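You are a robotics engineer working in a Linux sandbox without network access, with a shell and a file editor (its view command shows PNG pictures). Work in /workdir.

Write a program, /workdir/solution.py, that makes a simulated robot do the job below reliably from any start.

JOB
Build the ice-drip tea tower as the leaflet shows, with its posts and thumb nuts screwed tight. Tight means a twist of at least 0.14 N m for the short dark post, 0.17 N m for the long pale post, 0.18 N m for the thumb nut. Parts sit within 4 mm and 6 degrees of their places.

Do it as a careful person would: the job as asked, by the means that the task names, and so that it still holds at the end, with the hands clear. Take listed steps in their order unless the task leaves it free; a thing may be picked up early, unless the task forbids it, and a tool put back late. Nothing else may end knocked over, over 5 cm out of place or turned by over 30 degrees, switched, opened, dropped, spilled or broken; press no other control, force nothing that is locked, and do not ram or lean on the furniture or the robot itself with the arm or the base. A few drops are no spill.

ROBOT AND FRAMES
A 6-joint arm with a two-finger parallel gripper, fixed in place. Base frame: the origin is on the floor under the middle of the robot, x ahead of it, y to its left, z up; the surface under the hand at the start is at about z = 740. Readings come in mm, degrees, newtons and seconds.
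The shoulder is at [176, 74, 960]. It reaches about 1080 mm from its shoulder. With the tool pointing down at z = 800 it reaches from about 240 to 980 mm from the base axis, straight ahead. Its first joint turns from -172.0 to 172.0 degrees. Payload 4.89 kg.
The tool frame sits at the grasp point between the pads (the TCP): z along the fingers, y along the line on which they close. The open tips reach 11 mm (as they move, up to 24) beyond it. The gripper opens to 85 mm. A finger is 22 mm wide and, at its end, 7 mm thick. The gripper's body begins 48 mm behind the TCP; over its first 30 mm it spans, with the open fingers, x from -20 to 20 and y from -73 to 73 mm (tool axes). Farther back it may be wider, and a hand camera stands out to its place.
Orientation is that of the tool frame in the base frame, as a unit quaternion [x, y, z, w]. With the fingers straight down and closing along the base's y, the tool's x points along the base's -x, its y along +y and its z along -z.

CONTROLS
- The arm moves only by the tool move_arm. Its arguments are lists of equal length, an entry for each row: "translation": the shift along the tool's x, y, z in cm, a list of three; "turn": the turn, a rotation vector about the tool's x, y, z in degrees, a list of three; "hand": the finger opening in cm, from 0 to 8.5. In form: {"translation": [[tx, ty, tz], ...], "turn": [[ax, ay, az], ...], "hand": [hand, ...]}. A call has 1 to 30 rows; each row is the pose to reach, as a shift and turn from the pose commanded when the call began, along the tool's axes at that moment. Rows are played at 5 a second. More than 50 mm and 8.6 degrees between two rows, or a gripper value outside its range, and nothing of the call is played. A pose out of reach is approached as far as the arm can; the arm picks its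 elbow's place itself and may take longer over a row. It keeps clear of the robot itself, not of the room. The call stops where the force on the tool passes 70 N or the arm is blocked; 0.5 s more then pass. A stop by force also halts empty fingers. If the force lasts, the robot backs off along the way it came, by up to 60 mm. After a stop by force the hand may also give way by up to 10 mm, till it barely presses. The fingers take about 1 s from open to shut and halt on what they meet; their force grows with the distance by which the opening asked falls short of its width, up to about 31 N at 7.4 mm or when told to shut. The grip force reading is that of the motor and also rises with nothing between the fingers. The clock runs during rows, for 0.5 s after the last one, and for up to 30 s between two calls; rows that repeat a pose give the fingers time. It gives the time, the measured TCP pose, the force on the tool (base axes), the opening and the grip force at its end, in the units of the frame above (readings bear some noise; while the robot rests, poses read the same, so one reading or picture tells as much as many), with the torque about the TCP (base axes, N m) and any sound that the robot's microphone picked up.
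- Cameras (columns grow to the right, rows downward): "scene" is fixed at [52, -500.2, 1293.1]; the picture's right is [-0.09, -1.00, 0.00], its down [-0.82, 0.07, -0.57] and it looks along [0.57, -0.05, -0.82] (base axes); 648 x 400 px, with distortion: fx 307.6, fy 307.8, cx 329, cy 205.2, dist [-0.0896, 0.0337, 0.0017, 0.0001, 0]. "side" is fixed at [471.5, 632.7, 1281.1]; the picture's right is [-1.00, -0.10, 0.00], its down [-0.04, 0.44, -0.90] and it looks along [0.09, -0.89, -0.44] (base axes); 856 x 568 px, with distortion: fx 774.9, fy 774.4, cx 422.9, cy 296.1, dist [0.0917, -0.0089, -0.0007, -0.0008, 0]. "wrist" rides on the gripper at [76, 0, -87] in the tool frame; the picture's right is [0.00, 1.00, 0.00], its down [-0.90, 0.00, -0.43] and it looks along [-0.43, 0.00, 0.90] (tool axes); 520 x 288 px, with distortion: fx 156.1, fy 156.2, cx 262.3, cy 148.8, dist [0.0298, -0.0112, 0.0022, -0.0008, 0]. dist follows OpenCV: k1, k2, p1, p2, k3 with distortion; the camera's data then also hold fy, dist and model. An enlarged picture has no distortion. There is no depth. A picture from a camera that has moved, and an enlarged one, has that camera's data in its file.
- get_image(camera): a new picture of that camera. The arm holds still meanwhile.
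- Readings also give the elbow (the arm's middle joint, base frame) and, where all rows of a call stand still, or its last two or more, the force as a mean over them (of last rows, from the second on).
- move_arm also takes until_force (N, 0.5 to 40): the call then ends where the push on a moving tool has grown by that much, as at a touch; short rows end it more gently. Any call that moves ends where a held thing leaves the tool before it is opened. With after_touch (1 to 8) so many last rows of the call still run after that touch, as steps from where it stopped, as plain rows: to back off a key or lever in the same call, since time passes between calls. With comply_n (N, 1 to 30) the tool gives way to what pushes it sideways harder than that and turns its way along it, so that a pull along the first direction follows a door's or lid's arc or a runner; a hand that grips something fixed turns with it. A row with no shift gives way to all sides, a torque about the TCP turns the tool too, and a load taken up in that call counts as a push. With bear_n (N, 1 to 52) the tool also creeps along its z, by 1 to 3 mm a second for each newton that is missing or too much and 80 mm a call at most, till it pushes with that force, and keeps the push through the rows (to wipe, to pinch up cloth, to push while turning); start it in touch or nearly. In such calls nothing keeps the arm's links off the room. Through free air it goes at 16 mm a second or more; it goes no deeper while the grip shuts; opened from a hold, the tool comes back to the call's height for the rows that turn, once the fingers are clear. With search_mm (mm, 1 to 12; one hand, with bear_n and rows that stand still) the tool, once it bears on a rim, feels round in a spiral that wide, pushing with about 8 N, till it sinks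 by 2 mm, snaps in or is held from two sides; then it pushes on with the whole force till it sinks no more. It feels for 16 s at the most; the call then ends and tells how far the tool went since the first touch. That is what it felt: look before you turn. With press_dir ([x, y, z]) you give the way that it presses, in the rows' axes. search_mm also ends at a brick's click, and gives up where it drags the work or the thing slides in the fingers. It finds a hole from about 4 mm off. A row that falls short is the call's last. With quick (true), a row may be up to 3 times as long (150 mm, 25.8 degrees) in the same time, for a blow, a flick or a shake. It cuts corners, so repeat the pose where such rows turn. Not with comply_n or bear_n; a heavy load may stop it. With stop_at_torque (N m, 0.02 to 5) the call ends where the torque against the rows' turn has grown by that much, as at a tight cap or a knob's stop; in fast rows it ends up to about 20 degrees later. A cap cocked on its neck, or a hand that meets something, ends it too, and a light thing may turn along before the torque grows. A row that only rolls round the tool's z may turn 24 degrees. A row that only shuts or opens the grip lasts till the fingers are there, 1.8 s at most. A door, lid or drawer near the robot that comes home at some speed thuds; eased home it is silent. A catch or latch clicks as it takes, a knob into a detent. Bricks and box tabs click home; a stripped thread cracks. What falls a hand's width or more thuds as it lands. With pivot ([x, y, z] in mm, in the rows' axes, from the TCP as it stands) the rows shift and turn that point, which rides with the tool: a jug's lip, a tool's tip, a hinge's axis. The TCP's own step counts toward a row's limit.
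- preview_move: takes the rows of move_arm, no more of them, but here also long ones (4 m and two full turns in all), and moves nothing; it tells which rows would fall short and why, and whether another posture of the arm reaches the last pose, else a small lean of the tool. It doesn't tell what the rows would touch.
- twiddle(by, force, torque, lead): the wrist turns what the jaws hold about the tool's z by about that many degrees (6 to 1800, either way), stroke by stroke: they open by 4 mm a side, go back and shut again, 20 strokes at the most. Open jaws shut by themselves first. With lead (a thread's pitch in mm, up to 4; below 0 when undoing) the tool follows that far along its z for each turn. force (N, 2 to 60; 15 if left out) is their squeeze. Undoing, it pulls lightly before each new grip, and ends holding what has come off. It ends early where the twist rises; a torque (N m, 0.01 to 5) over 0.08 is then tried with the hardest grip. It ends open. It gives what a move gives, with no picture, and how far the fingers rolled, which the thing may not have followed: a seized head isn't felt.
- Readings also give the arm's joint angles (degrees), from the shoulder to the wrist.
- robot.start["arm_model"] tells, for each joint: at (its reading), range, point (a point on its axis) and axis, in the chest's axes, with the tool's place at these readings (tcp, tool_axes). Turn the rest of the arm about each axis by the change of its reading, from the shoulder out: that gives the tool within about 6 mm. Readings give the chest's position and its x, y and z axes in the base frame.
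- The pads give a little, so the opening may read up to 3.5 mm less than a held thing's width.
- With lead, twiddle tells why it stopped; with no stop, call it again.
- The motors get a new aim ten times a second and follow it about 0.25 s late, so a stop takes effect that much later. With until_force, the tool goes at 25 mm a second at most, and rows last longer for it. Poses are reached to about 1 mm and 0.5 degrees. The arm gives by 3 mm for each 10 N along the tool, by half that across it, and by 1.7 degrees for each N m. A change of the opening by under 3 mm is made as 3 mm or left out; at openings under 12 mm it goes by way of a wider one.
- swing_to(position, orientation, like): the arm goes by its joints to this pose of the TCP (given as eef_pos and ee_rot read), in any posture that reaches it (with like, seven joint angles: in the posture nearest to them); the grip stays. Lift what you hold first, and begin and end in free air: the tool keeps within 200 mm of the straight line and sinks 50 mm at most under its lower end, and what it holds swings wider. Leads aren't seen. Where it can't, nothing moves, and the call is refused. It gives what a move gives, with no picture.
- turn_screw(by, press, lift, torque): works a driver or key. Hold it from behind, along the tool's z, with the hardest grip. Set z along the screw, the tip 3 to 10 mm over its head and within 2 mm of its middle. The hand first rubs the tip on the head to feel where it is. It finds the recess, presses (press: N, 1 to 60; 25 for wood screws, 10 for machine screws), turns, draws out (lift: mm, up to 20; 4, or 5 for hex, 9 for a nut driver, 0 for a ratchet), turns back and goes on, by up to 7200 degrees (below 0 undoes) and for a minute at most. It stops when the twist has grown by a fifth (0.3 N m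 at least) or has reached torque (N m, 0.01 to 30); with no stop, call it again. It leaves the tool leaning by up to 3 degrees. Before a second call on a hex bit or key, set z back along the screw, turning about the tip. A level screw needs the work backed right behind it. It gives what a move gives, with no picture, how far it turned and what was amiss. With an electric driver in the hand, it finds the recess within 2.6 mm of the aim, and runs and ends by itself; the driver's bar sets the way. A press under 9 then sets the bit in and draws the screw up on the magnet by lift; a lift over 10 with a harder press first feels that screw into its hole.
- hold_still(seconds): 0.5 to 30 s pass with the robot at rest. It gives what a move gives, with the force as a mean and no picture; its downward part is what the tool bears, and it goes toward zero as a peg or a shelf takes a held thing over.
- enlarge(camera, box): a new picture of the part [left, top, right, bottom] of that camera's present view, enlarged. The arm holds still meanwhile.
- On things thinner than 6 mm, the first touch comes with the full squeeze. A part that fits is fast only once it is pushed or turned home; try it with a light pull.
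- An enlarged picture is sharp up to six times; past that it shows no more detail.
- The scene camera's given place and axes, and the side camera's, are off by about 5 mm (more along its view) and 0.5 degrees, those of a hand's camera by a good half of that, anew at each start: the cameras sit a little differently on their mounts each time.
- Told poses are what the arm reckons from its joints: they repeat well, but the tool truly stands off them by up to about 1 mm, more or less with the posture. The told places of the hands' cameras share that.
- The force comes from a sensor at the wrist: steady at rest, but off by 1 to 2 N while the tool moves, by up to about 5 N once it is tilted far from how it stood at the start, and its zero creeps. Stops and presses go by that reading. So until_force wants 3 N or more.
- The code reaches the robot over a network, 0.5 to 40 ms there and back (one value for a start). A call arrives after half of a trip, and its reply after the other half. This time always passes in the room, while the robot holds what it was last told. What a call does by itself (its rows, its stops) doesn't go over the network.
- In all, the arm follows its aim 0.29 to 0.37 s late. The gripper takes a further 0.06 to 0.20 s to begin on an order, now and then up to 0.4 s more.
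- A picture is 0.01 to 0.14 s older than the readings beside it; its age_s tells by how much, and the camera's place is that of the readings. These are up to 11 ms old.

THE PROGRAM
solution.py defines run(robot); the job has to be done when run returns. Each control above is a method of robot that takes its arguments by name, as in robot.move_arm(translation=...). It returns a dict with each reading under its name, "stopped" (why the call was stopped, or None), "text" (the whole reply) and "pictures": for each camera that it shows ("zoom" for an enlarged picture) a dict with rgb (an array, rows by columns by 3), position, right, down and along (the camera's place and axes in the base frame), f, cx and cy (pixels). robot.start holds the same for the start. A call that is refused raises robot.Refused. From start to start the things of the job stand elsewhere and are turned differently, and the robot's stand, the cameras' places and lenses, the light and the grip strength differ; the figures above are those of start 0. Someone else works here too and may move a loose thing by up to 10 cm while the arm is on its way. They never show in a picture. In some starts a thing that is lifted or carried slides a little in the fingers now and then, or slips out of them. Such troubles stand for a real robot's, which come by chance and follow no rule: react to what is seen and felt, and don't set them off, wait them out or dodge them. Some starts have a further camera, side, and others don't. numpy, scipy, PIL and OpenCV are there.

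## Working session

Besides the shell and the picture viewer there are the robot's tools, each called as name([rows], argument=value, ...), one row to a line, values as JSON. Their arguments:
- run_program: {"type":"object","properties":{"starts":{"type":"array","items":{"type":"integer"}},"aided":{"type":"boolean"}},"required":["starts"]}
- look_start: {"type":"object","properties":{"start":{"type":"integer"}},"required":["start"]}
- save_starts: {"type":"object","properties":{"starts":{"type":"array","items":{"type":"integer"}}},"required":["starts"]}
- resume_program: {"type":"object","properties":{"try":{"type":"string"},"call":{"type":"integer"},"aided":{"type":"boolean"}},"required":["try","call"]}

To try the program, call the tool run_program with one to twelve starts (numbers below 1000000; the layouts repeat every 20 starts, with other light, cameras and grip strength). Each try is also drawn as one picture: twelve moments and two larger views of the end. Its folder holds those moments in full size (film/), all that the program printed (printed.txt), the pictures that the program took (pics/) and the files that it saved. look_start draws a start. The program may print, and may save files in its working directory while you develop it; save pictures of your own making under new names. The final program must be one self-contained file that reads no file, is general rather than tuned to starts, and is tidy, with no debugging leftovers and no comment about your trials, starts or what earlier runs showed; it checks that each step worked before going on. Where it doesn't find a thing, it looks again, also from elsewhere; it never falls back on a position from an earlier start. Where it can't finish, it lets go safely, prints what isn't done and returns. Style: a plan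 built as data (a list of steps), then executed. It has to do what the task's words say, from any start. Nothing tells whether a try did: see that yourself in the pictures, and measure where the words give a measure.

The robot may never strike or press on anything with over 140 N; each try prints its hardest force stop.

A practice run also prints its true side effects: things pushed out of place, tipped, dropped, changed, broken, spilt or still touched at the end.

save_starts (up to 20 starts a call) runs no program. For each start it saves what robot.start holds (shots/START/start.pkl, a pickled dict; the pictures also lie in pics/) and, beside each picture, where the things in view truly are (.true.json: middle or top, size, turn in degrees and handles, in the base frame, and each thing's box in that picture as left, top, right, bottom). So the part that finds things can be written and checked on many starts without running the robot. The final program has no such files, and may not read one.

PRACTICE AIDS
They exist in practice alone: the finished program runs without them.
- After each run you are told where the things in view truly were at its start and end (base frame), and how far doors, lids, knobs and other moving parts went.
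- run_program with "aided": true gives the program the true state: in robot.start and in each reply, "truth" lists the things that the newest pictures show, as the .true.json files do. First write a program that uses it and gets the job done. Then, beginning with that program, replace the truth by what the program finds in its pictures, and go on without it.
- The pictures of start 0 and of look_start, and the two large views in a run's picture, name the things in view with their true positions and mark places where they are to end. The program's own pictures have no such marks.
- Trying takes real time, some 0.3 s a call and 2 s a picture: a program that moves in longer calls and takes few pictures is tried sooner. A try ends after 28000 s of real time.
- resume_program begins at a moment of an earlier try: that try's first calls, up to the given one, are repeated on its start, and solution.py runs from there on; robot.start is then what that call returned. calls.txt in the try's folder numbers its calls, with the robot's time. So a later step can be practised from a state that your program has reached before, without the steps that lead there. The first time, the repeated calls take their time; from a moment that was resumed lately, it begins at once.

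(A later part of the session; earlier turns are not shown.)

```bash
cd /workdir && cat src/h_work.py src/i_hand.py
```

```text
# ----------------------------------------------------------------------------
# Getting about and looking
# ----------------------------------------------------------------------------

class Trouble(Exception):
    """A move or a check that did not turn out as it should."""


SURVEY_BOX = [110, 0, 414, 168]
SURVEY_LEVEL = TABLE + 330


class Scout:
    """Moves the hand about above the things and keeps track of where they are."""

    def __init__(self, robot):
        self.robot = robot
        self.arm = Arm(robot)
        self.kin = self.arm.kin
        self.camera = Camera(robot, self.arm)
        self.room = Room(self.kin)
        self.finder = None
        self.held = self.hold = None        # the part in the fingers, and its pose in the tool frame

    def azimuth(self, point):
        return bearing(point - self.kin.origin)

    def lifted(self, tool, opening, part=None, hold=None):
        return shifted(tool, Z * max(0.0, self.room.travel_rise(tool, opening, part, hold)))

    def route(self, target, opening):
        """Poses that lead up, over everything and down to the target, or None."""
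        load = max(opening, self.arm.opening), self.held, self.hold
        first, last = self.lifted(self.arm.aim, *load), self.lifted(target, *load)
        level = [first] + self.arm.arc(first, last)
        heights = np.array([tool[2, 3] + max(0.0, self.room.travel_rise(tool, *load)) for tool in level])
        heights[1:-1] = ndimage.maximum_filter1d(heights, 3)[1:-1]
        heights = np.minimum(np.maximum.accumulate(heights), np.maximum.accumulate(heights[::-1])[::-1])
        stops = [self.arm.aim] + [shifted(t, Z * (z - t[2, 3])) for t, z in zip(level, heights)] + [target]
        if any(self.kin.solve(tool, 0.0) is None for tool in stops[1:]):
            return None
        return [tool for a, b in zip(stops, stops[1:]) if not np.allclose(a, b, atol=0.02)
                for tool in self.arm.line(a, b, 48.0, 8.4)]

    def travel(self, target, opening=None):
        """Takes the hand to the target; an empty one is set to the opening on the way."""
        poses = self.route(target, self.arm.opening if opening is None else opening)
        if poses is None:
            raise Trouble('no way leads there')
        self.expect_free(self.arm.follow(poses + [target], opening))

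    def expect_free(self, stop):
        if stop:
            raise Trouble(f'the arm was stopped ({stop})')

    def rise(self):
        self.expect_free(self.arm.move(self.lifted(self.arm.aim, self.arm.opening, self.held, self.hold), step=25))

    def viewpoint(self, point, height, turned):
        """A hand pose from which the camera looks down on the point, its side turned by about this angle, or None."""
        for lean, extra in itertools.product((0, 15, 30), (0, 30, -30)):
            axes = turn(Z * self.azimuth(point)) @ turn(Y * -lean) @ hand_axes(turned + extra)
            tool = self.lifted(pose(point - axes[:, 2] * height, axes), 85)
            if self.room.fits(tool, 85, 12) and self.route(tool, 85) is not None:
                return tool
        return None

    def close_views(self, point, turns, height=170.0, radius=105.0):
        """Pictures of all within the radius of the point, from several sides."""
        views = []
        for turned in turns:
            if (tool := self.viewpoint(point, height, turned)) is not None:
                self.travel(tool)
                views.append(self.camera.frame(point, radius))
        return views

    def scan_table(self):
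        """Pictures from high up that together show the table twice over, as far as the arm could reach."""
        self.expect_free(self.arm.move(shifted(self.arm.aim, Z * max(0, SURVEY_LEVEL - self.arm.aim[2, 3])), 85))
        places = GRID[::4, ::4]
        radius = np.linalg.norm((places - self.kin.origin)[..., :2], axis=-1)
        pool = [self.lifted(pose(self.kin.origin * [1, 1, 0] + heading(a) * r + Z * SURVEY_LEVEL, hand_axes(a, lean)), 85)
                for r, lean, stride in ((400, 0, 20), (590, 0, 15), (760, 14, 12)) for a in range(-140, 100, stride)]
        pool = [(tool, self.camera.footprint(tool, SURVEY_BOX, places)) for tool in pool
                if self.kin.solve(tool) is not None]
        views, seen = [], np.zeros(radius.shape)
        grey, under = commonest_chroma(self.camera.whole.rgb), (GRID - self.robot.start['eef_pos'])[..., :2]
        votes = table_votes(self.camera.whole, grey) * 0.2 * (np.linalg.norm(under, axis=-1) < 400)
        while len(views) < 24:
            top = table_top(votes)[::4, ::4]
            wanted = np.where(top, ramp(seen, 2, 0), 0.3 * (seen == 0) * ndimage.binary_dilation(top, iterations=8))
            wanted = wanted * (radius > 270) * (radius < 1040)
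            gains = np.array([wanted[shown].sum() for _, shown in pool])
            if gains.max() < 22:
                break
            way = np.array([flat_distance(tool[:3, 3], self.arm.aim[:3, 3]) for tool, _ in pool])
            tool, shown = pool.pop(int((gains / (way + 250) ** 2 * (gains >= 22)).argmax()))
            if self.route(tool, 85) is not None:
                self.travel(tool)
                views.append(self.camera.take(SURVEY_BOX))
                seen += shown
                votes += table_votes(views[-1], grey)
        if not views:
            raise Trouble('the table is not to be seen')
        grey = commonest_chroma(np.vstack([view.rgb for view in views]))
        self.finder = Finder(grey, table_top(sum(table_votes(view, grey) for view in views)))
        return views

    def survey(self):
        """Finds the base, calibrates the camera on it, and then finds everything else. Returns the base."""
        self.room.things.clear()
        views = self.scan_table()
        self.finder.inventory(views, self.room.things, [KINDS['base'], KINDS['leaflet']], 0.3)
        if not self.room.named('base'):
            raise Trouble('the base is not to be seen')
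        base = self.room.named('base')[0]
        views += self.close_views(base.middle, (-120, -30, 60, 140))
        self.camera.agree_with_arm(views)
        base.place = calibrate(self.camera.mount, base.shape, base.place, views)
        self.take_stock(views, KINDS.values())
        return base

    def take_stock(self, views, kinds):
        """Adds the missing things of these kinds, looking closer wherever the pictures leave a doubt."""
        for doubt in self.finder.inventory(views, self.room.things, kinds, 0.45):
            known = len(self.room.named(doubt.name)) == doubt.kind.count
            if not known and doubt.name != 'leaflet' and not any(overlap(doubt, thing) for thing in self.room.things):
                self.look_for(doubt.kind, doubt.middle, [doubt.place], 100)

    def look_for(self, kind, spot, guesses, radius):
        """Looks for a missing part around the spot, and adds it to the things. Tells whether it was there."""
        views = self.close_views(spot, (-50, 50), 130 + 0.6 * radius, radius)
        part = self.finder.locate(kind, views, self.room.things, (spot, radius), guesses) if views else None
        if part is not None:
            self.room.things.append(part)
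        return part is not None

    def find_again(self, part, guesses=()):
        """Looks for a part that is not where it was: nearby first, then all over the table."""
        self.rise()
        self.room.things.remove(part)
        if not self.look_for(part.kind, part.middle, [part.place, *guesses], 170):
            self.take_stock(self.scan_table(), [part.kind])


# ----------------------------------------------------------------------------
# Choosing grasps
# ----------------------------------------------------------------------------

# How a part is taken: its width; the height on its axis at which the pads meet it when it stands, and how far the
# tips reach past that; whether they must not reach farther; the like height when it lies; how far the hand may lean
# while it puts the part in its place.
Grip = collections.namedtuple('Grip', 'width station depth on_flange lying_station most_skew')
GRIPS = {
    'dark post': Grip(25, 60, 14, False, 50, 3),
    'pale post': Grip(25, 76, 14, False, 58, 3),
    'nut': Grip(28, 9, 6, False, 7, 3),
    'shelf': Grip(54, 5, 8.5, True, 5, 37),
    'beaker': Grip(56, 52, 10, False, 40, 25),
    'ice funnel': Grip(56, 78, 10, False, 62, 56),
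    'leaf funnel': Grip(48, 60, 9, False, 50, 56),
    'basket': Grip(49, 32, 2.7, True, 16, 14),
    'ring': Grip(42, 13.5, 3, True, 13.5, 14),
    'plate': Grip(44, 11.5, 2.5, True, 11.5, 14),
    'lid': Grip(56, 12, 3.5, True, 12, 14),
    'needle': Grip(20, 93, 7, True, 98, 56),
}
MARGINS = {15.0: 0, 9.0: 12, 5.0: 35, 2.5: 90}     # room around the hand, and what having so little of it costs
LEANS = (0, 12, -12, 24, -24, 36, -36, 45, -45, 54, -54)


class Grasp:
    """One way to take a part: the hand's yaw and lean, a shift along the part, and how much shallower it grips."""

    def __init__(self, part, yaw, lean, along=0.0, shallower=0.0):
        self.part, self.yaw, self.lean, self.along, self.shallower = part, yaw, lean, along, shallower
        grip = GRIPS[part.name]
        self.width, point, depth = grip.width, [along, 0, grip.station], grip.depth - shallower
        if part.lying:
            point, depth = [0, 0, grip.lying_station + along], 12 - shallower
            self.width *= 1.155 if 'post' in part.name else 1
        point, axes, tip = apply(part.place, point), hand_axes(yaw, lean), tip_reach(self.width)
        tool = pose(point - axes @ [-5 * np.sign(lean), 0, tip - depth], axes)
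        floor = TABLE + 2.3
        if grip.on_flange and not part.lying and abs(lean) <= grip.most_skew:
            floor = max(floor, point[2] - depth)
        self.tool = shifted(tool, Z * max(0.0, floor - apply(tool, [[-11, 0, tip], [11, 0, tip]])[:, 2].min()))
        self.hold = inverse(self.tool) @ part.place
        self.skew = angle_between(-axes[:, 2], part.place[:3, 2])
        self.opening = min(85.0, self.width + 20)
        self.cost = None

    def renewed(self):
        """The like grasp on the part as it is placed now."""
        yaw = min(grasp_yaws(self.part, self.yaw), key=lambda other: abs(wrap(other - self.yaw)))
        grasp = Grasp(self.part, yaw, self.lean, self.along, self.shallower)
        grasp.opening = self.opening
        return grasp


def grasp_yaws(part, start):
    """The hand's yaws with which the pads meet the part squarely."""
    if part.name == 'shelf':
        return bearing(part.place[:3, 0]) + np.array([0, 180])
    if part.lying:
        return bearing(part.place[:3, 2]) + np.array([0, 180])
    if 'post' in part.name:
        return bearing(part.place[:3, 1]) + np.arange(0, 360, 60)
    return start + np.arange(0, 360, 15)


def spins(part, place):
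    """The places that differ from this one only by a turn that makes no difference for the part."""
    if abs(place[2, 2]) < 0.94:
        return [place]
    return [place @ pose(rotation=turn(Z * angle)) for angle in range(0, 360, 180 if part.name == 'shelf' else 15)]


def best_of(options, extra_cost):
    """The cheapest of these (cost, option) pairs once the dearer-to-find extra cost is added, and its cost."""
    best, least = None, np.inf
    for cost, option in sorted(options, key=lambda pair: pair[0]):
        if cost >= least:
            break
        cost += extra_cost(option)
        if cost < least:
            best, least = option, cost
    return best, least


class Planner(Scout):
    """Chooses grasps, and spots to stand a part on where it cannot go straight to its seat."""

    def room_cost(self, tool, opening, part, hold=None):
        """What the tightness of this pose costs; infinite where the hand cannot go there from above."""
        if self.kin.solve(tool) is None:
            return np.inf
        for margin, cost in MARGINS.items():
            if self.room.fits(tool, opening, margin, part, hold is not None):
                lifted = self.lifted(tool, opening, part, inverse(tool) @ part.place if hold is None else hold)
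                return np.inf if self.kin.solve(lifted, 1.0) is None else cost
        return np.inf

    def wrist_cost(self, tool):
        joints = self.kin.solve(tool)
        if joints is None:
            return np.inf
        return 0.04 * abs(joints[5]) + 0.3 * abs(joints[4] - 90) * (abs(joints[4] - 90) > 30)

    def placing(self, part, hold, place, width):
        """The best hand pose that puts the held part at the place, and its cost."""
        tools = [spun @ inverse(hold) for spun in spins(part, place)]
        return best_of([(self.wrist_cost(tool), tool) for tool in tools],
                       lambda tool: self.room_cost(tool, min(85, width + 12), part, hold))

    def grasps(self, part):
        """All ways to take the part, each with a first estimate of its cost."""
        variants = [(0, 0)]
        if part.name == 'shelf':
            variants += [(20, 0), (-20, 0), (44, 4.8), (-44, 4.8)]
        elif part.lying and part.shape.height > 60:
            variants += [(4, 0), (-4, 0)] if part.name == 'needle' else [(12, 0), (-12, 0), (12, 7)]
        options = []
        for yaw, lean, variant in itertools.product(grasp_yaws(part, self.azimuth(part.middle)), LEANS, variants):
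            grasp = Grasp(part, yaw, lean, *variant)
            options.append((self.wrist_cost(grasp.tool) + abs(lean) + 0.6 * abs(variant[0]) + 3 * variant[1], grasp))
        return options

    def grasp_cost(self, grasp):
        """What the tightness around the grasp costs. Narrows the opening where that helps."""
        if grasp.cost is None:
            grasp.cost = self.room_cost(grasp.tool, grasp.opening, grasp.part)
            narrow = min(85, grasp.width + 12)
            if grasp.cost > 8 and (cost := 8 + self.room_cost(grasp.tool, narrow, grasp.part)) < grasp.cost:
                grasp.cost, grasp.opening = cost, narrow
        return grasp.cost

    def carrying(self, options, place):
        """The best of these grasps for carrying the part to the place, and the cost of that."""
        def cost(grasp):
            here = self.grasp_cost(grasp)
            return here if here == np.inf else here + self.placing(grasp.part, grasp.hold, place, grasp.width)[1]
        return best_of(options, cost)

    def direct_grasp(self, part, seat):
        """The best grasp with which the part can go straight to its seat, and its cost."""
        options = [(cost + grasp.skew, grasp) for cost, grasp in self.grasps(part)]
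        return self.carrying([pair for pair in options if pair[1].skew <= GRIPS[part.name].most_skew], seat)

    @staticmethod
    def righting(options):
        """Those of the grasps with which the part can be stood upright, a steep hand costing extra."""
        return [(cost + grasp.skew + 2 * max(0, grasp.skew - 55), grasp) for cost, grasp in options if grasp.skew < 80]

    def free_spots(self, part, count=6):
        """Spots on the table with room around them and within easy reach, the best first."""
        spots = GRID[::5, ::5][ndimage.binary_erosion(self.finder.cells, iterations=14)[::5, ::5]]
        free = np.full(len(spots), np.inf)
        for thing in self.room.apart_from(part):
            height = 15 if thing.name == 'leaflet' else thing.middle[2] - TABLE
            free = np.minimum(free, clearance(spots + Z * height, thing.solids) - 0.2 * height)
        reach = np.hypot(*(spots - self.kin.origin)[:, :2].T)
        cost = (0.1 * np.linalg.norm(spots - part.middle, axis=1) + 1.5 * np.maximum(0, 110 - free)
                + 0.5 * np.maximum(0, np.abs(reach - 600) - 130))
        chosen = []
        for i in np.argsort(cost):
            if free[i] > part.shape.radius + 20 and all(flat_distance(spots[i], spot) > 90 for spot in chosen):
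                chosen.append(spots[i])
            if len(chosen) == count:
                break
        return chosen

    def standing_places(self, part):
        if part.name == 'needle':
            return [rack.place @ pose([-93, 0, RAISED['needle']]) for rack in self.room.named('rack')]
        return [pose(spot, turn(Z * self.azimuth(spot))) for spot in self.free_spots(part)]

    def lying_places(self, part):
        """The part as it lies now, moved to free spots and turned so that its top points toward the robot."""
        for spot, turned in itertools.product(self.free_spots(part), (180, 130, 230, 90, 270)):
            place = resting(part.kind, spot, self.azimuth(spot) + turned, part.tilt)
            place = place @ pose(rotation=turn(Z * -bearing(-part.place[2, :3])))
            if needed_rise(apply(place, part.shape.corners) + Z, self.room.apart_from(part), 15, 0) <= 0:
                yield place

    @staticmethod
    def supposing(part, place, question):
        """The question's answer if the part were at the place."""
        actual, part.place = part.place, place
        try:
            return question()
        finally:
            part.place = actual

    def next_move(self, part, seat):
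        """The cost of getting the part to its seat, the grasp to use now, and the place to put it at on the way."""
        grasp, cost = self.direct_grasp(part, seat)
        best = cost, grasp, None
        options = self.grasps(part) if cost > 90 else []
        for rank, place in enumerate(self.standing_places(part) if options else ()):
            grasp, cost = self.carrying(self.righting(options), place)
            cost += 60 + 5 * rank
            if cost < best[0]:
                cost += self.supposing(part, place, lambda: self.direct_grasp(part, seat)[1])
                best = min(best, (cost, grasp, place), key=lambda move: move[0])
        for place in self.lying_places(part) if part.lying else ():
            if best[0] < 260:
                break
            grasp, cost = self.carrying(options, place)
            if cost < np.inf:
                cost += 120 + self.supposing(part, place, lambda: best_of(self.righting(self.grasps(part)), self.grasp_cost)[1])
                best = min(best, (cost, grasp, place), key=lambda move: move[0])
        return best


# ----------------------------------------------------------------------------
# Taking parts and putting them down
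# ----------------------------------------------------------------------------

PINCH = pose(Z * 15)    # about where the pads bear on a part, in the tool frame


def squared(hold, part):
    """The pose that a part takes between the shut pads: in their middle and square to them."""
    axis = unit(hold[:3, 2] * [1, 0, 1])
    across = np.cross(Y, axis)
    period = {'shelf': 180}.get(part.name, 30 if 'post' in part.name else 1)
    spin = period * round(np.degrees(np.arctan2(hold[1, 0], hold[:3, 0] @ across)) / period)
    return pose(hold[:3, 3] * [1, 0, 1], np.column_stack([across, Y, axis]) @ turn(Z * spin))


class Handler(Planner):
    """Takes parts, follows them in the fingers and sets them down."""

    def __init__(self, robot):
        super().__init__(robot)
        self.width = 0.0    # of the part in the fingers

    def confirm(self, part, margin):
        """Fits the loose part to a new picture; tells whether it is there."""
        view = self.camera.frame(part.corners, margin)
        found = self.finder.settle(part.kind, part.place, [view], self.room.apart_from(part))
        if found.score < 0.3:
            return False
        part.place, part.score = found.place, found.score
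        return True

    def take(self, grasp):
        """Takes the part. Returns False, with the hand still empty, where it is no longer in its place."""
        part = grasp.part
        self.travel(self.lifted(grasp.tool, grasp.opening), grasp.opening)
        lowest = apply(grasp.tool, hand_points(round(grasp.opening))[0])[:, 2].min()
        for above in (max(1.0, part.corners[:, 2].max() + 14 - lowest), 0.0):
            if not self.confirm(part, 20):
                return False
            grasp = grasp.renewed()
            if above:
                self.expect_free(self.arm.move(shifted(grasp.tool, Z * above), step=25))
            elif self.arm.move(grasp.tool, step=5, until_force=5):
                return False
        if not self.confirm(part, 10):
            return False
        grasp = grasp.renewed()
        if np.linalg.norm(grasp.tool[:3, 3] - self.arm.tool[:3, 3]) > 1.0:
            self.expect_free(self.arm.move(grasp.tool))
        self.arm.play([self.arm.aim], grasp.width - 9)
        if not grasp.width - 5 < self.arm.opening < grasp.width + 2:
            raise Trouble(f'the fingers did not close on the {part.name} as they should')
        self.held, self.hold, self.width = part, squared(inverse(self.arm.tool) @ part.place, part), grasp.width
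        return True

    def watch_load(self, points=(), margin=15):
        """Takes a picture of the held part and the points, and follows the part where it has slid or swung."""
        tool, part = self.arm.tool, self.held
        if not self.arm.gripping:
            raise Trouble(f'the {part.name} slipped out of the fingers')
        part.place, pinch = tool @ self.hold, tool @ PINCH
        view = self.camera.frame(np.vstack([part.corners, *points]), margin)
        covers = solids_near(self.room.apart_from(part), part.middle)

        def fitted(place, slack):
            place = refine(part.shape, place, [view], [slack, 0.3, slack, 0.7, slack, 0], pinch, covers)
            return support(part.shape, place, [view], covers)[0], place

        fits = [fitted(part.place, 0.3)]
        change = inverse(pinch) @ fits[0][1] @ inverse(part.place) @ pinch
        if fits[0][0] < 0.45 or np.linalg.norm(change[::2, 3]) > 0.9 or abs(turn_vector(change)[1]) > 1.0:
            starts = [self.finder.sweep(part.kind, nudged(part.place, pinch, [0, 0, 0, 0, swing, 0]), [view],
                                        11, 1.4, covers, tool[:3, :3].T[::2]) for swing in range(-9, 10, 3)]
            starts.sort(key=lambda start: -start[1])
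            fits += [fitted(place, 3) for place in [part.place] + [place for place, _ in starts[:3]]]
        score, place = max(fits, key=lambda fit: fit[0] + 0.04 * (fit is fits[0]))
        if score > 0.3:
            part.place, self.hold = place, inverse(tool) @ place
        return view

    def lower(self, tool, entry):
        """Lowers the hand toward this pose till it bears, slowly where the part may meet something."""
        aim, heights, height = self.arm.corrected(tool), [], self.arm.tool[2, 3] - tool[2, 3]
        while height > -8:
            height -= 1.2 if height < 10 or entry - 4 < height < entry + 6 else 4
            heights.append(height)
        self.arm.follow([shifted(aim, Z * h) for h in heights], until_force=4)

    def let_go(self):
        self.held.place = self.arm.tool @ self.hold
        for gap in (2, 12):
            self.arm.play([self.arm.aim], self.width + gap)
        self.held = self.hold = None

    def park(self, places):
        """Sets the held part down at the first of these places that the hand can get to."""
        part = self.held
        tools = (self.placing(part, self.hold, place, self.width)[0] for place in places)
        tool = next((tool for tool in tools if tool is not None), None)
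        if tool is None:
            raise Trouble(f'there is no room to set the {part.name} down')
        place = tool @ self.hold
        entry = 27 if part.name == 'needle' and place[2, 2] > 0.9 else 0
        self.travel(shifted(tool, Z * (entry + 25)))
        self.watch_load()
        tool = place @ inverse(self.hold)
        self.expect_free(self.arm.move(shifted(tool, Z * (entry + 12))))
        self.lower(tool, entry)
        self.let_go()
        self.rise()
        part.place = place
```

run_program(starts=[52,55,56,57], aided=true)

```text
start 52: the program ran to its end; ended at 1436 s after 496 calls; force stops 0; side effects: none; picture: runs/013_start52/film.png
truly, at the start (base frame, mm): tower base middle [637.0, -358.0, 757.0], turned 153.0 degrees; glass beaker middle [494.0, -513.0, 773.0], turned -157.0 degrees; tower shelf middle [894.0, -182.0, 757.0], turned -121.0 degrees; seat ring middle [242.0, -621.0, 749.0], turned -64.0 degrees; tower shelf middle [971.0, -228.0, 757.0], turned -121.0 degrees; seat ring middle [467.0, -294.0, 749.0], turned 38.0 degrees; leaf funnel middle [750.0, -557.0, 776.0], turned 168.0 degrees; leaf basket middle [364.0, -599.0, 758.0], turned -47.0 degrees; drip plate middle [454.0, -415.0, 748.0], turned 82.0 degrees; ice funnel middle [693.0, -698.0, 768.0], turned -118.0 degrees; funnel lid middle [294.0, -511.0, 748.0], turned -127.0 degrees; valve needle middle [551.0, -739.0, 796.0], turned -117.0 degrees; short dark post middle [704.0, -224.0, 752.0], turned 116.0 degrees; long pale post middle [761.0, -88.0, 797.0], turned -138.0 degrees; thumb nut middle [808.0, -61.0, 748.0], turned 171.0 degrees; short dark post middle [637.0, -139.0, 752.0], turned 23.0 degrees
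truly, at the end (base frame, mm): tower base middle [637.0, -358.0, 757.0], turned 153.0 degrees; glass beaker middle [638.0, -358.0, 791.0], turned -139.0 degrees; tower shelf middle [638.0, -358.0, 951.0], turned 152.0 degrees; seat ring middle [638.0, -358.0, 852.0], turned -46.0 degrees; tower shelf middle [637.0, -358.0, 847.0], turned -28.0 degrees; seat ring middle [638.0, -358.0, 956.0], turned 40.0 degrees; leaf funnel middle [637.0, -358.0, 871.0], turned -175.0 degrees; leaf basket middle [638.0, -358.0, 897.0], turned -14.0 degrees; drip plate middle [638.0, -358.0, 916.0], turned 100.0 degrees; ice funnel middle [638.0, -358.0, 985.0], turned -53.0 degrees; funnel lid middle [638.0, -358.0, 1032.0], turned -94.0 degrees; valve needle middle [638.0, -359.0, 1008.0], turned -84.0 degrees; short dark post middle [571.0, -323.0, 813.0], turned 109.0 degrees; long pale post middle [571.0, -323.0, 909.0], turned -148.0 degrees; thumb nut middle [571.0, -323.0, 964.0], turned 125.0 degrees; short dark post middle [704.0, -392.0, 813.0], turned 110.0 degrees
The tower is built, its posts and nuts screwed tight.
built 17 t 1436.4

start 55: the program ran to its end; ended at 734 s after 450 calls; force stops 0; side effects: none; picture: runs/013_start55/film.png
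truly, at the start (base frame, mm): tower base middle [580.0, -394.0, 757.0], turned -137.0 degrees; glass beaker middle [487.0, -332.0, 773.0], turned -143.0 degrees; tower shelf middle [801.0, -226.0, 757.0], turned -141.0 degrees; seat ring middle [525.0, -252.0, 749.0], turned 170.0 degrees; tower shelf middle [858.0, -296.0, 757.0], turned -141.0 degrees; seat ring middle [328.0, -594.0, 749.0], turned -6.0 degrees; leaf funnel middle [548.0, -630.0, 764.0], turned 120.0 degrees; leaf basket middle [354.0, -778.0, 758.0], turned -114.0 degrees; drip plate middle [463.0, -811.0, 748.0], turned -171.0 degrees; ice funnel middle [626.0, -722.0, 786.0], turned -137.0 degrees; funnel lid middle [321.0, -402.0, 748.0], turned 84.0 degrees; valve needle middle [395.0, -710.0, 796.0], turned -132.0 degrees; short dark post middle [629.0, -76.0, 752.0], turned 52.0 degrees; long pale post middle [698.0, -210.0, 797.0], turned -116.0 degrees; thumb nut middle [652.0, -492.0, 748.0], turned 115.0 degrees; short dark post middle [979.0, -78.0, 752.0], turned -46.0 degrees
truly, at the end (base frame, mm): tower base middle [580.0, -394.0, 757.0], turned -137.0 degrees; glass beaker middle [487.0, -332.0, 773.0], turned -143.0 degrees; tower shelf middle [801.0, -226.0, 757.0], turned -141.0 degrees; seat ring middle [525.0, -252.0, 749.0], turned 170.0 degrees; tower shelf middle [858.0, -296.0, 757.0], turned -141.0 degrees; seat ring middle [328.0, -594.0, 749.0], turned -6.0 degrees; leaf funnel middle [548.0, -630.0, 764.0], turned 120.0 degrees; leaf basket middle [354.0, -778.0, 758.0], turned -114.0 degrees; drip plate middle [463.0, -811.0, 748.0], turned -171.0 degrees; ice funnel middle [626.0, -722.0, 786.0], turned -137.0 degrees; funnel lid middle [321.0, -402.0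, 748.0], turned 84.0 degrees; valve needle middle [395.0, -710.0, 796.0], turned -132.0 degrees; short dark post middle [629.0, -76.0, 752.0], turned 52.0 degrees; long pale post middle [698.0, -210.0, 797.0], turned -116.0 degrees; thumb nut middle [652.0, -492.0, 748.0], turned 115.0 degrees; short dark post middle [979.0, -78.0, 752.0], turned -46.0 degrees
first dark post: the dark post cannot be taken upright
first dark post: the dark post cannot be taken upright
first dark post: the dark post cannot be taken upright
first dark post: the dark post cannot be taken upright
first dark post: the dark post cannot be taken upright
Not done: first dark post, second dark post, beaker, lower shelf, first pale post, second pale post, lower ring, leaf funnel, basket, drip plate, upper shelf, first nut, second nut, upper ring, ice funnel, lid, needle
built 0 t 734.4

start 56: the program ran to its end; ended at 1646 s after 540 calls; force stops 0; side effects: none; picture: runs/013_start56/film.png
truly, at the start (base frame, mm): tower base middle [547.0, -465.0, 757.0], turned -142.0 degrees; glass beaker middle [223.0, -611.0, 773.0], turned 18.0 degrees; tower shelf middle [724.0, -271.0, 757.0], turned -138.0 degrees; seat ring middle [512.0, -317.0, 749.0], turned -166.0 degrees; tower shelf middle [784.0, -337.0, 757.0], turned -138.0 degrees; seat ring middle [143.0, -667.0, 749.0], turned 8.0 degrees; leaf funnel middle [334.0, -568.0, 776.0], turned 129.0 degrees; leaf basket middle [579.0, -631.0, 758.0], turned 154.0 degrees; drip plate middle [366.0, -444.0, 748.0], turned -21.0 degrees; ice funnel middle [513.0, -807.0, 768.0], turned -149.0 degrees; funnel lid middle [299.0, -695.0, 748.0], turned 159.0 degrees; valve needle middle [331.0, -795.0, 796.0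], turned -145.0 degrees; short dark post middle [815.0, -447.0, 752.0], turned -134.0 degrees; long pale post middle [589.0, -250.0, 797.0], turned -167.0 degrees; thumb nut middle [674.0, -615.0, 748.0], turned 85.0 degrees; short dark post middle [679.0, -102.0, 752.0], turned 127.0 degrees
truly, at the end (base frame, mm): tower base middle [546.0, -464.0, 757.0], turned -143.0 degrees; glass beaker middle [547.0, -463.0, 791.0], turned 10.0 degrees; tower shelf middle [547.0, -465.0, 951.0], turned 37.0 degrees; seat ring middle [546.0, -465.0, 956.0], turned -173.0 degrees; tower shelf middle [546.0, -464.0, 847.0], turned 37.0 degrees; seat ring middle [547.0, -464.0, 852.0], turned 14.0 degrees; leaf funnel middle [548.0, -464.0, 871.0], turned 106.0 degrees; leaf basket middle [549.0, -464.0, 897.0], turned 131.0 degrees; drip plate middle [548.0, -464.0, 916.0], turned -43.0 degrees; ice funnel middle [546.0, -464.0, 985.0], turned 19.0 degrees; funnel lid middle [547.0, -465.0, 1032.0], turned -163.0 degrees; valve needle middle [331.0, -795.0, 796.0], turned -145.0 degrees; short dark post middle [606.0, -418.0, 813.0], turned 105.0 degrees; long pale post middle [487.0, -509.0, 909.0], turned 114.0 degrees; thumb nut middle [606.0, -418.0, 964.0], turned 82.0 degrees; short dark post middle [487.0, -509.0, 813.0], turned -95.0 degrees
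lid: the tower is not to be seen
lid: the tower is not to be seen
lid: the tower is not to be seen
lid: the tower is not to be seen
lid: the tower is not to be seen
Not done: lid, needle
built 15 t 1646.3

start 57: the program ran to its end; ended at 1770 s after 605 calls; force stops 0; side effects: none; picture: runs/013_start57/film.png
truly, at the start (base frame, mm): tower base middle [609.0, -383.0, 757.0], turned -132.0 degrees; glass beaker middle [696.0, -531.0, 773.0], turned -179.0 degrees; tower shelf middle [767.0, -217.0, 757.0], turned -124.0 degrees; seat ring middle [367.0, -378.0, 749.0], turned 95.0 degrees; tower shelf middle [842.0, -268.0, 757.0], turned -124.0 degrees; seat ring middle [231.0, -493.0, 749.0], turned -167.0 degrees; leaf funnel middle [567.0, -687.0, 764.0], turned -133.0 degrees; leaf basket middle [644.0, -621.0, 758.0], turned 117.0 degrees; drip plate middle [308.0, -613.0, 748.0], turned -5.0 degrees; ice funnel middle [348.0, -473.0, 786.0], turned 127.0 degrees; funnel lid middle [459.0, -806.0, 748.0], turned -70.0 degrees; valve needle middle [393.0, -710.0, 796.0], turned -135.0 degrees; short dark post middle [632.0, -118.0, 752.0], turned -164.0 degrees; long pale post middle [571.0, -163.0, 797.0], turned -138.0 degrees; thumb nut middle [534.0, -241.0, 748.0], turned 167.0 degrees; short dark post middle [972.0, -121.0, 752.0], turned 131.0 degrees
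truly, at the end (base frame, mm): tower base middle [607.0, -382.0, 757.0], turned -134.0 degrees; glass beaker middle [607.0, -381.0, 791.0], turned 136.0 degrees; tower shelf middle [607.0, -382.0, 951.0], turned 46.0 degrees; seat ring middle [607.0, -382.0, 956.0], turned 111.0 degrees; tower shelf middle [607.0, -381.0, 847.0], turned 45.0 degrees; seat ring middle [608.0, -381.0, 852.0], turned -166.0 degrees; leaf funnel middle [608.0, -381.0, 871.0], turned -32.0 degrees; leaf basket middle [608.0, -381.0, 897.0], turned 87.0 degrees; drip plate middle [607.0, -381.0, 916.0], turned -5.0 degrees; ice funnel middle [607.0, -382.0, 985.0], turned 157.0 degrees; funnel lid middle [607.0, -382.0, 1033.0], turned -25.0 degrees; valve needle middle [607.0, -383.0, 1008.0], turned -103.0 degrees; short dark post middle [555.0, -435.0, 813.0], turned 161.0 degrees; long pale post middle [555.0, -435.0, 909.0], turned -169.0 degrees; thumb nut middle [555.0, -435.0, 964.0], turned 140.0 degrees; short dark post middle [659.0, -328.0, 813.0], turned 48.0 degrees
needle: the tower is not to be seen
needle: the tower is not to be seen
needle: the tower is not to be seen
needle: the tower is not to be seen
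needle: the tower is not to be seen
Not done: needle
built 16 t 1770.0
```

```bash
cd /workdir && ./lg.sh 013_start52 013_start56 013_start57 | cut -c1-200 | head -150; head -70 runs/013_start55/log.txt | cut -c1-200
```

```text
== 013_start52
lower shelf: 350 c138 < choose (<grasp shelf yaw239 lean-24 skew24 open74 along-20>,None)
ice funnel: 1287 c410 < choose (<grasp ice funnel yaw152 lean-12 skew102 open76 along0>,T[ 486.1 -617.9 768. ])
ice funnel: 1319 c427 < choose (<grasp ice funnel yaw305 lean36 skew54 open76 along0>,None)
== 013_start56
: 58 c40 locate ice funnel (view18,view19) <ice funnel [ 512.6 -807.1 768. ] tilt90 s0.59> TRUE d[0.4 0.1 0. ] tilt90
ice funnel: 1305 c408 < choose (<grasp ice funnel yaw-59 lean12 skew102 open76 along0>,T[ 275.5 -603.3 768. ])
ice funnel: 1333 c425 < choose (<grasp ice funnel yaw290 lean36 skew54 open76 along0>,None)
ice funnel: 1339 c428 confirm view136 True <ice funnel [ 263. -560.5 768. ] tilt90 s0.39> moved [ 3. -0.5 0. ] 1.4 TRUE d[1. 0.5 0. ] tilt90
lid: 1404 c470 tower (view148,view149) False base moved [0. 0.] 0.0 TRUE d[-0.3 1.1 0.5] tilt0
lid: 1425 c477 tower (view150,view151,view152) False base moved [0. 0.] 0.0 TRUE d[-0.3 1.1 0.5] tilt0
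lid: 1425 c477 !! TROUBLE the tower is not to be seen
lid: 1425 c477 > recover lid
lid: 1456 c485 tower (view153,view154) False base moved [0. 0.] 0.0 TRUE d[-0.3 1.1 0.5] tilt0
lid: 1477 c492 tower (view155,view156,view157) False base moved [0. 0.] 0.0 TRUE d[-0.3 1.1 0.5] tilt0
lid: 1477 c492 !! TROUBLE the tower is not to be seen
lid: 1477 c492 > recover lid
lid: 1509 c500 tower (view158,view159) False base moved [0. 0.] 0.0 TRUE d[-0.3 1.1 0.5] tilt0
lid: 1530 c507 tower (view160,view161,view162) False base moved [0. 0.] 0.0 TRUE d[-0.3 1.1 0.5] tilt0
lid: 1530 c507 !! TROUBLE the tower is not to be seen
lid: 1530 c507 > recover lid
lid: 1559 c515 tower (view163,view164) False base moved [0. 0.] 0.0 TRUE d[-0.3 1.1 0.5] tilt0
lid: 1580 c522 tower (view165,view166,view167) False base moved [0. 0.] 0.0 TRUE d[-0.3 1.1 0.5] tilt0
lid: 1580 c522 !! TROUBLE the tower is not to be seen
lid: 1580 c522 > recover lid
lid: 1608 c530 tower (view168,view169) False base moved [0. 0.] 0.0 TRUE d[-0.3 1.1 0.5] tilt0
lid: 1629 c537 tower (view170,view171,view172) False base moved [0. 0.] 0.0 TRUE d[-0.3 1.1 0.5] tilt0
lid: 1629 c537 !! TROUBLE the tower is not to be seen
== 013_start57
: 65 c41 locate ice funnel (view18,view19) <ice funnel [ 348. -472.9 786. ] tilt0 s0.46> TRUE d[-0. -0.1 0. ] tilt0
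leaf funnel: 784 c266 < choose (<grasp leaf funnel yaw137 lean0 skew90 open68 along0>,T[ 206.9 -755.3 764. ])
leaf funnel: 816 c284 < choose (<grasp leaf funnel yaw281 lean36 skew54 open68 along0>,T[ 160. -620. 740.]) cpu4.2
needle: 1504 c514 confirm view158 True <needle [ 391.8 -710.8 796. ] tilt0 s0.40> moved [-0.6 -0.4 0. ] 0.0 TRUE d[1.2 0.8 0. ] tilt2
needle: 1505 c516 confirm view159 True <needle [ 392.1 -710.7 796. ] tilt0 s0.39> moved [0.3 0. 0. ] 0.0 TRUE d[0.9 0.7 0. ] tilt2
needle: 1507 c518 confirm view160 True <needle [ 392.1 -710.6 796. ] tilt0 s0.33> moved [-0. 0.1 0. ] 0.0 TRUE d[0.9 0.6 0. ] tilt2
needle: 1524 c527 track view162 change [-0.1 0.3 -0.3] [1.1 0.3] sup 0.48 z217.4 tilt1.4 TRUE d[ 1.2 0.6 -0.4] tilt1
needle: 1537 c535 tower (view163,view164) False base moved [0. 0.] 0.0 TRUE d[ 0.4 -0.1 0.5] tilt0
needle: 1559 c542 tower (view165,view166,view167) False base moved [0. 0.] 0.0 TRUE d[ 0.4 -0.1 0.5] tilt0
needle: 1559 c542 !! TROUBLE the tower is not to be seen
needle: 1559 c542 > recover needle
needle: 1585 c550 tower (view168,view169) False base moved [0. 0.] 0.0 TRUE d[ 0.4 -0.1 0.5] tilt0
needle: 1607 c557 tower (view170,view171,view172) False base moved [0. 0.] 0.0 TRUE d[ 0.4 -0.1 0.5] tilt0
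needle: 1607 c557 !! TROUBLE the tower is not to be seen
needle: 1607 c557 > recover needle
needle: 1633 c565 tower (view173,view174) False base moved [0. 0.] 0.0 TRUE d[ 0.4 -0.1 0.5] tilt0
needle: 1654 c572 tower (view175,view176,view177) False base moved [0. 0.] 0.0 TRUE d[ 0.4 -0.1 0.5] tilt0
needle: 1654 c572 !! TROUBLE the tower is not to be seen
needle: 1654 c572 > recover needle
needle: 1684 c580 tower (view178,view179) False base moved [0. 0.] 0.0 TRUE d[ 0.4 -0.1 0.5] tilt0
needle: 1705 c587 tower (view180,view181,view182) False base moved [0. 0.] 0.0 TRUE d[ 0.4 -0.1 0.5] tilt0
needle: 1705 c587 !! TROUBLE the tower is not to be seen
needle: 1705 c587 > recover needle
needle: 1730 c595 tower (view183,view184) False base moved [0. 0.] 0.0 TRUE d[ 0.4 -0.1 0.5] tilt0
needle: 1752 c602 tower (view185,view186,view187) False base moved [0. 0.] 0.0 TRUE d[ 0.4 -0.1 0.5] tilt0
needle: 1752 c602 !! TROUBLE the tower is not to be seen
[   0.0 c0 p0] > survey
[   0.0 c0 p0]  > scan_table
[  29.4 c28 p13]  < scan_table (view1,view2,view3,view4,view5,view6) cpu1.8
[  45.5 c36 p17]  > look_for <<run_path>.Kind object at 0x7ff4fc8525d0> [ 484.49 -328.48  773.  ] (T[ 484.5 -328.5  740. ]) 100
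[  66.6 c41 p19]     locate beaker (view18,view19) <beaker [ 485.6 -335.1  773. ] tilt0 s0.40> TRUE d[1.4 3.1 0. ] tilt0
[  66.6 c41 p19]  < look_for True cpu2.3
[  66.6 c41 p19]  > look_for <<run_path>.Kind object at 0x7ff4fc8526c0> [ 622.39 -721.02  786.  ] (T[ 622.4 -721.   740. ]) 100
[  76.1 c45 p21]     locate ice funnel (view20,view21) <ice funnel [ 624.2 -725.5  786. ] tilt0 s0.40> TRUE d[1.8 3.5 0. ] tilt0
[  76.1 c45 p21]  < look_for True cpu2.4
[  76.1 c45 p21]  mount [-2.   5.  -4.7] r[0.3 0.4 0.7] bias [-0.16 -1.03  0.  ]
[  76.1 c45 p21]      <base [ 575.7 -393.   756.5] tilt0 s0.45>
[  76.1 c45 p21]      <leaflet [1036.3 -347.9  870.4] tilt60 s0.72>
[  76.1 c45 p21]      <rack [ 454.  -638.7  756. ] tilt0 s0.78>
[  76.1 c45 p21]      <shelf [ 796.6 -227.3  757. ] tilt0 s0.70>
[  76.1 c45 p21]      <shelf [ 852.8 -296.9  757. ] tilt0 s0.77>
[  76.1 c45 p21]      <ring [ 324.4 -591.4  749. ] tilt0 s0.83>
[  76.1 c45 p21]      <ring [ 520.5 -252.6  749. ] tilt0 s0.60>
[  76.1 c45 p21]      <plate [ 459.  -807.6  748. ] tilt0 s0.64>
[  76.1 c45 p21]      <dark post [624.1 -78.8 752.5] tilt90 s0.71>
[  76.1 c45 p21]      <dark post [973.6 -79.7 752.5] tilt90 s0.58>
[  76.1 c45 p21]      <lid [ 317.8 -399.3  748.5] tilt0 s0.69>
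[  76.1 c45 p21]      <pale post [ 718.8 -123.3  796.5] tilt0 s0.60>
[  76.1 c45 p21]      <pale post [ 693.4 -211.7  796.5] tilt0 s0.60>
[  76.1 c45 p21]      <nut [ 402.8 -470.   748.5] tilt0 s0.70>
[  76.1 c45 p21]      <nut [ 648.8 -491.5  748.5] tilt0 s0.45>
[  76.1 c45 p21]      <basket [ 349.7 -774.4  758. ] tilt0 s0.62>
[  76.1 c45 p21]      <leaf funnel [ 542.1 -627.7  765.9] tilt57 s0.57>
[  76.1 c45 p21]      <needle [ 390.6 -709.1  796. ] tilt0 s0.54>
[  76.1 c45 p21]      <beaker [ 485.6 -335.1  773. ] tilt0 s0.40>
[  76.1 c45 p21]      <ice funnel [ 624.2 -725.5  786. ] tilt0 s0.40>
[  76.1 c45 p21] < survey <base [ 575.7 -393.   756.5] tilt0 s0.45> cpu21.2
[  76.1 c45 p21] > put first dark post
[  76.1 c45 p21]  > choose first dark post
[  76.1 c45 p21]  < choose (<grasp dark post yaw133 lean-12 skew102 open49 along0>,T[828.5  21.4 752.5]) 
[  76.1 c45 p21]  > take <grasp dark post yaw133 lean-12 skew102 open49 along0>
[  82.7 c47 p22]     confirm view22 True <dark post [976.2 -79.1 752.5] tilt90 s0.35> moved [2.7 0.6 0. ] 0.3 TRUE d[ 2.8  1.1 -0.5] tilt90
[  84.2 c49 p23]     confirm view23 True <dark post [977.  -79.  752.5] tilt90 s0.31> moved [0.8 0.1 0. ] 0.1 TRUE d[ 2.   1.  -0.5] tilt90
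[  86.2 c50 p23]     . move 7 hand 48.9 {'until_force': 5}   [972.8 -75.2 767.1] F [ 0.2 -0.4  0.5] op 49.1 0.0 
[  86.2 c51 p24]     confirm view24 False <dark post [977.  -79.  752.5] tilt90 s0.31> moved [0. 0. 0.] 0.0 TRUE d[ 2.   1.  -0.5] tilt90
[  86.2 c51 p24]  < take False 
[  86.2 c51 p24]  > find_again <dark post [977.  -79.  752.5] tilt90 s0.31>
[  87.9 c52 p24]   > look_for <<run_path>.Kind object at 0x7ff4fcd73680> [977.02 -78.99 752.5 ] (T[943.5 -43.9 752.5]) 170
[  97.6 c57 p26]      locate dark post (view25,view26) <dark post [974.4 -76.8 752.5] tilt90 s0.63> TRUE d[ 4.6 -1.2 -0.5] tilt90
[  97.6 c57 p26]   < look_for True 
[  97.6 c57 p26]  > choose first dark post
[  97.6 c57 p26]  < choose (<grasp dark post yaw134 lean-12 skew102 open49 along0>,T[828.5  21.4 752.5]) 
[  97.6 c57 p26]  > take <grasp dark post yaw134 lean-12 skew102 open49 along0>
[ 101.7 c59 p27]     confirm view27 True <dark post [974.  -76.9 752.5] tilt90 s0.33> moved [-0.4 -0.1  0. ] -0.3 TRUE d[ 5.  -1.1 -0.5] tilt90
[ 103.1 c61 p28]     confirm view28 False <dark post [974.  -76.9 752.5] tilt90 s0.33> moved [0. 0. 0.] 0.0 TRUE d[ 5.  -1.1 -0.5] tilt90
[ 103.1 c61 p28]  < take False 
[ 103.1 c61 p28]  > find_again <dark post [974.  -76.9 752.5] tilt90 s0.33>
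[ 104.6 c62 p28]   > look_for <<run_path>.Kind object at 0x7ff4fcd73680> [974.05 -76.91 752.5 ] (T[940.5 -41.9 752.5]) 170
[ 114.3 c67 p30]      locate dark post (view29,view30) <dark post [974.3 -76.6 752.5] tilt90 s0.65> TRUE d[ 4.7 -1.4 -0.5] tilt90
[ 114.3 c67 p30]   < look_for True 
[ 114.3 c67 p30]  > choose first dark post
[ 114.3 c67 p30]  < choose (<grasp dark post yaw134 lean-12 skew102 open49 along0>,T[828.5  21.4 752.5]) 
[ 114.3 c67 p30]  > take <grasp dark post yaw134 lean-12 skew102 open49 along0>
[ 118.1 c69 p31]     confirm view31 True <dark post [975.2 -77.9 752.5] tilt90 s0.35> moved [ 0.9 -1.3  0. ] -0.3 TRUE d[ 3.8 -0.1 -0.5] tilt90
[ 119.5 c71 p32]     confirm view32 True <dark post [976.  -77.9 752.5] tilt90 s0.31> moved [0.8 0.  0. ] -0.0 TRUE d[ 3.  -0.1 -0.5] tilt90
[ 121.6 c72 p32]     . move 7 hand 48.9 {'until_force': 5}   [972.2 -73.5 767.3] F [ 0.2 -0.4  0.5] op 49.1 0.0 
[ 121.6 c73 p33]     confirm view33 False <dark post [976.  -77.9 752.5] tilt90 s0.31> moved [0. 0. 0.] 0.0 TRUE d[ 3.  -0.1 -0.5] tilt90
[ 121.6 c73 p33]  < take False 
[ 121.6 c73 p33]  > find_again <dark post [976.  -77.9 752.5] tilt90 s0.31>
[ 123.2 c74 p33]   > look_for <<run_path>.Kind object at 0x7ff4fcd73680> [976.  -77.9 752.5] (T[942.5 -42.9 752.5]) 170
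[ 133.0 c79 p35]      locate dark post (view34,view35) <dark post [974.5 -76.9 752.5] tilt90 s0.65> TRUE d[ 4.5 -1.1 -0.5] tilt90
[ 133.0 c79 p35]   < look_for True 
[ 133.0 c79 p35]  > choose first dark post
[ 133.0 c79 p35]  < choose (<grasp dark post yaw134 lean-12 skew102 open49 along0>,T[828.5  21.4 752.5]) 
[ 133.0 c79 p35]  > take <grasp dark post yaw134 lean-12 skew102 open49 along0>
[ 136.7 c81 p36]     confirm view36 True <dark post [974.5 -77.6 752.5] tilt90 s0.35> moved [ 0.1 -0.7  0. ] -0.3 TRUE d[ 4.5 -0.4 -0.5] tilt90
```

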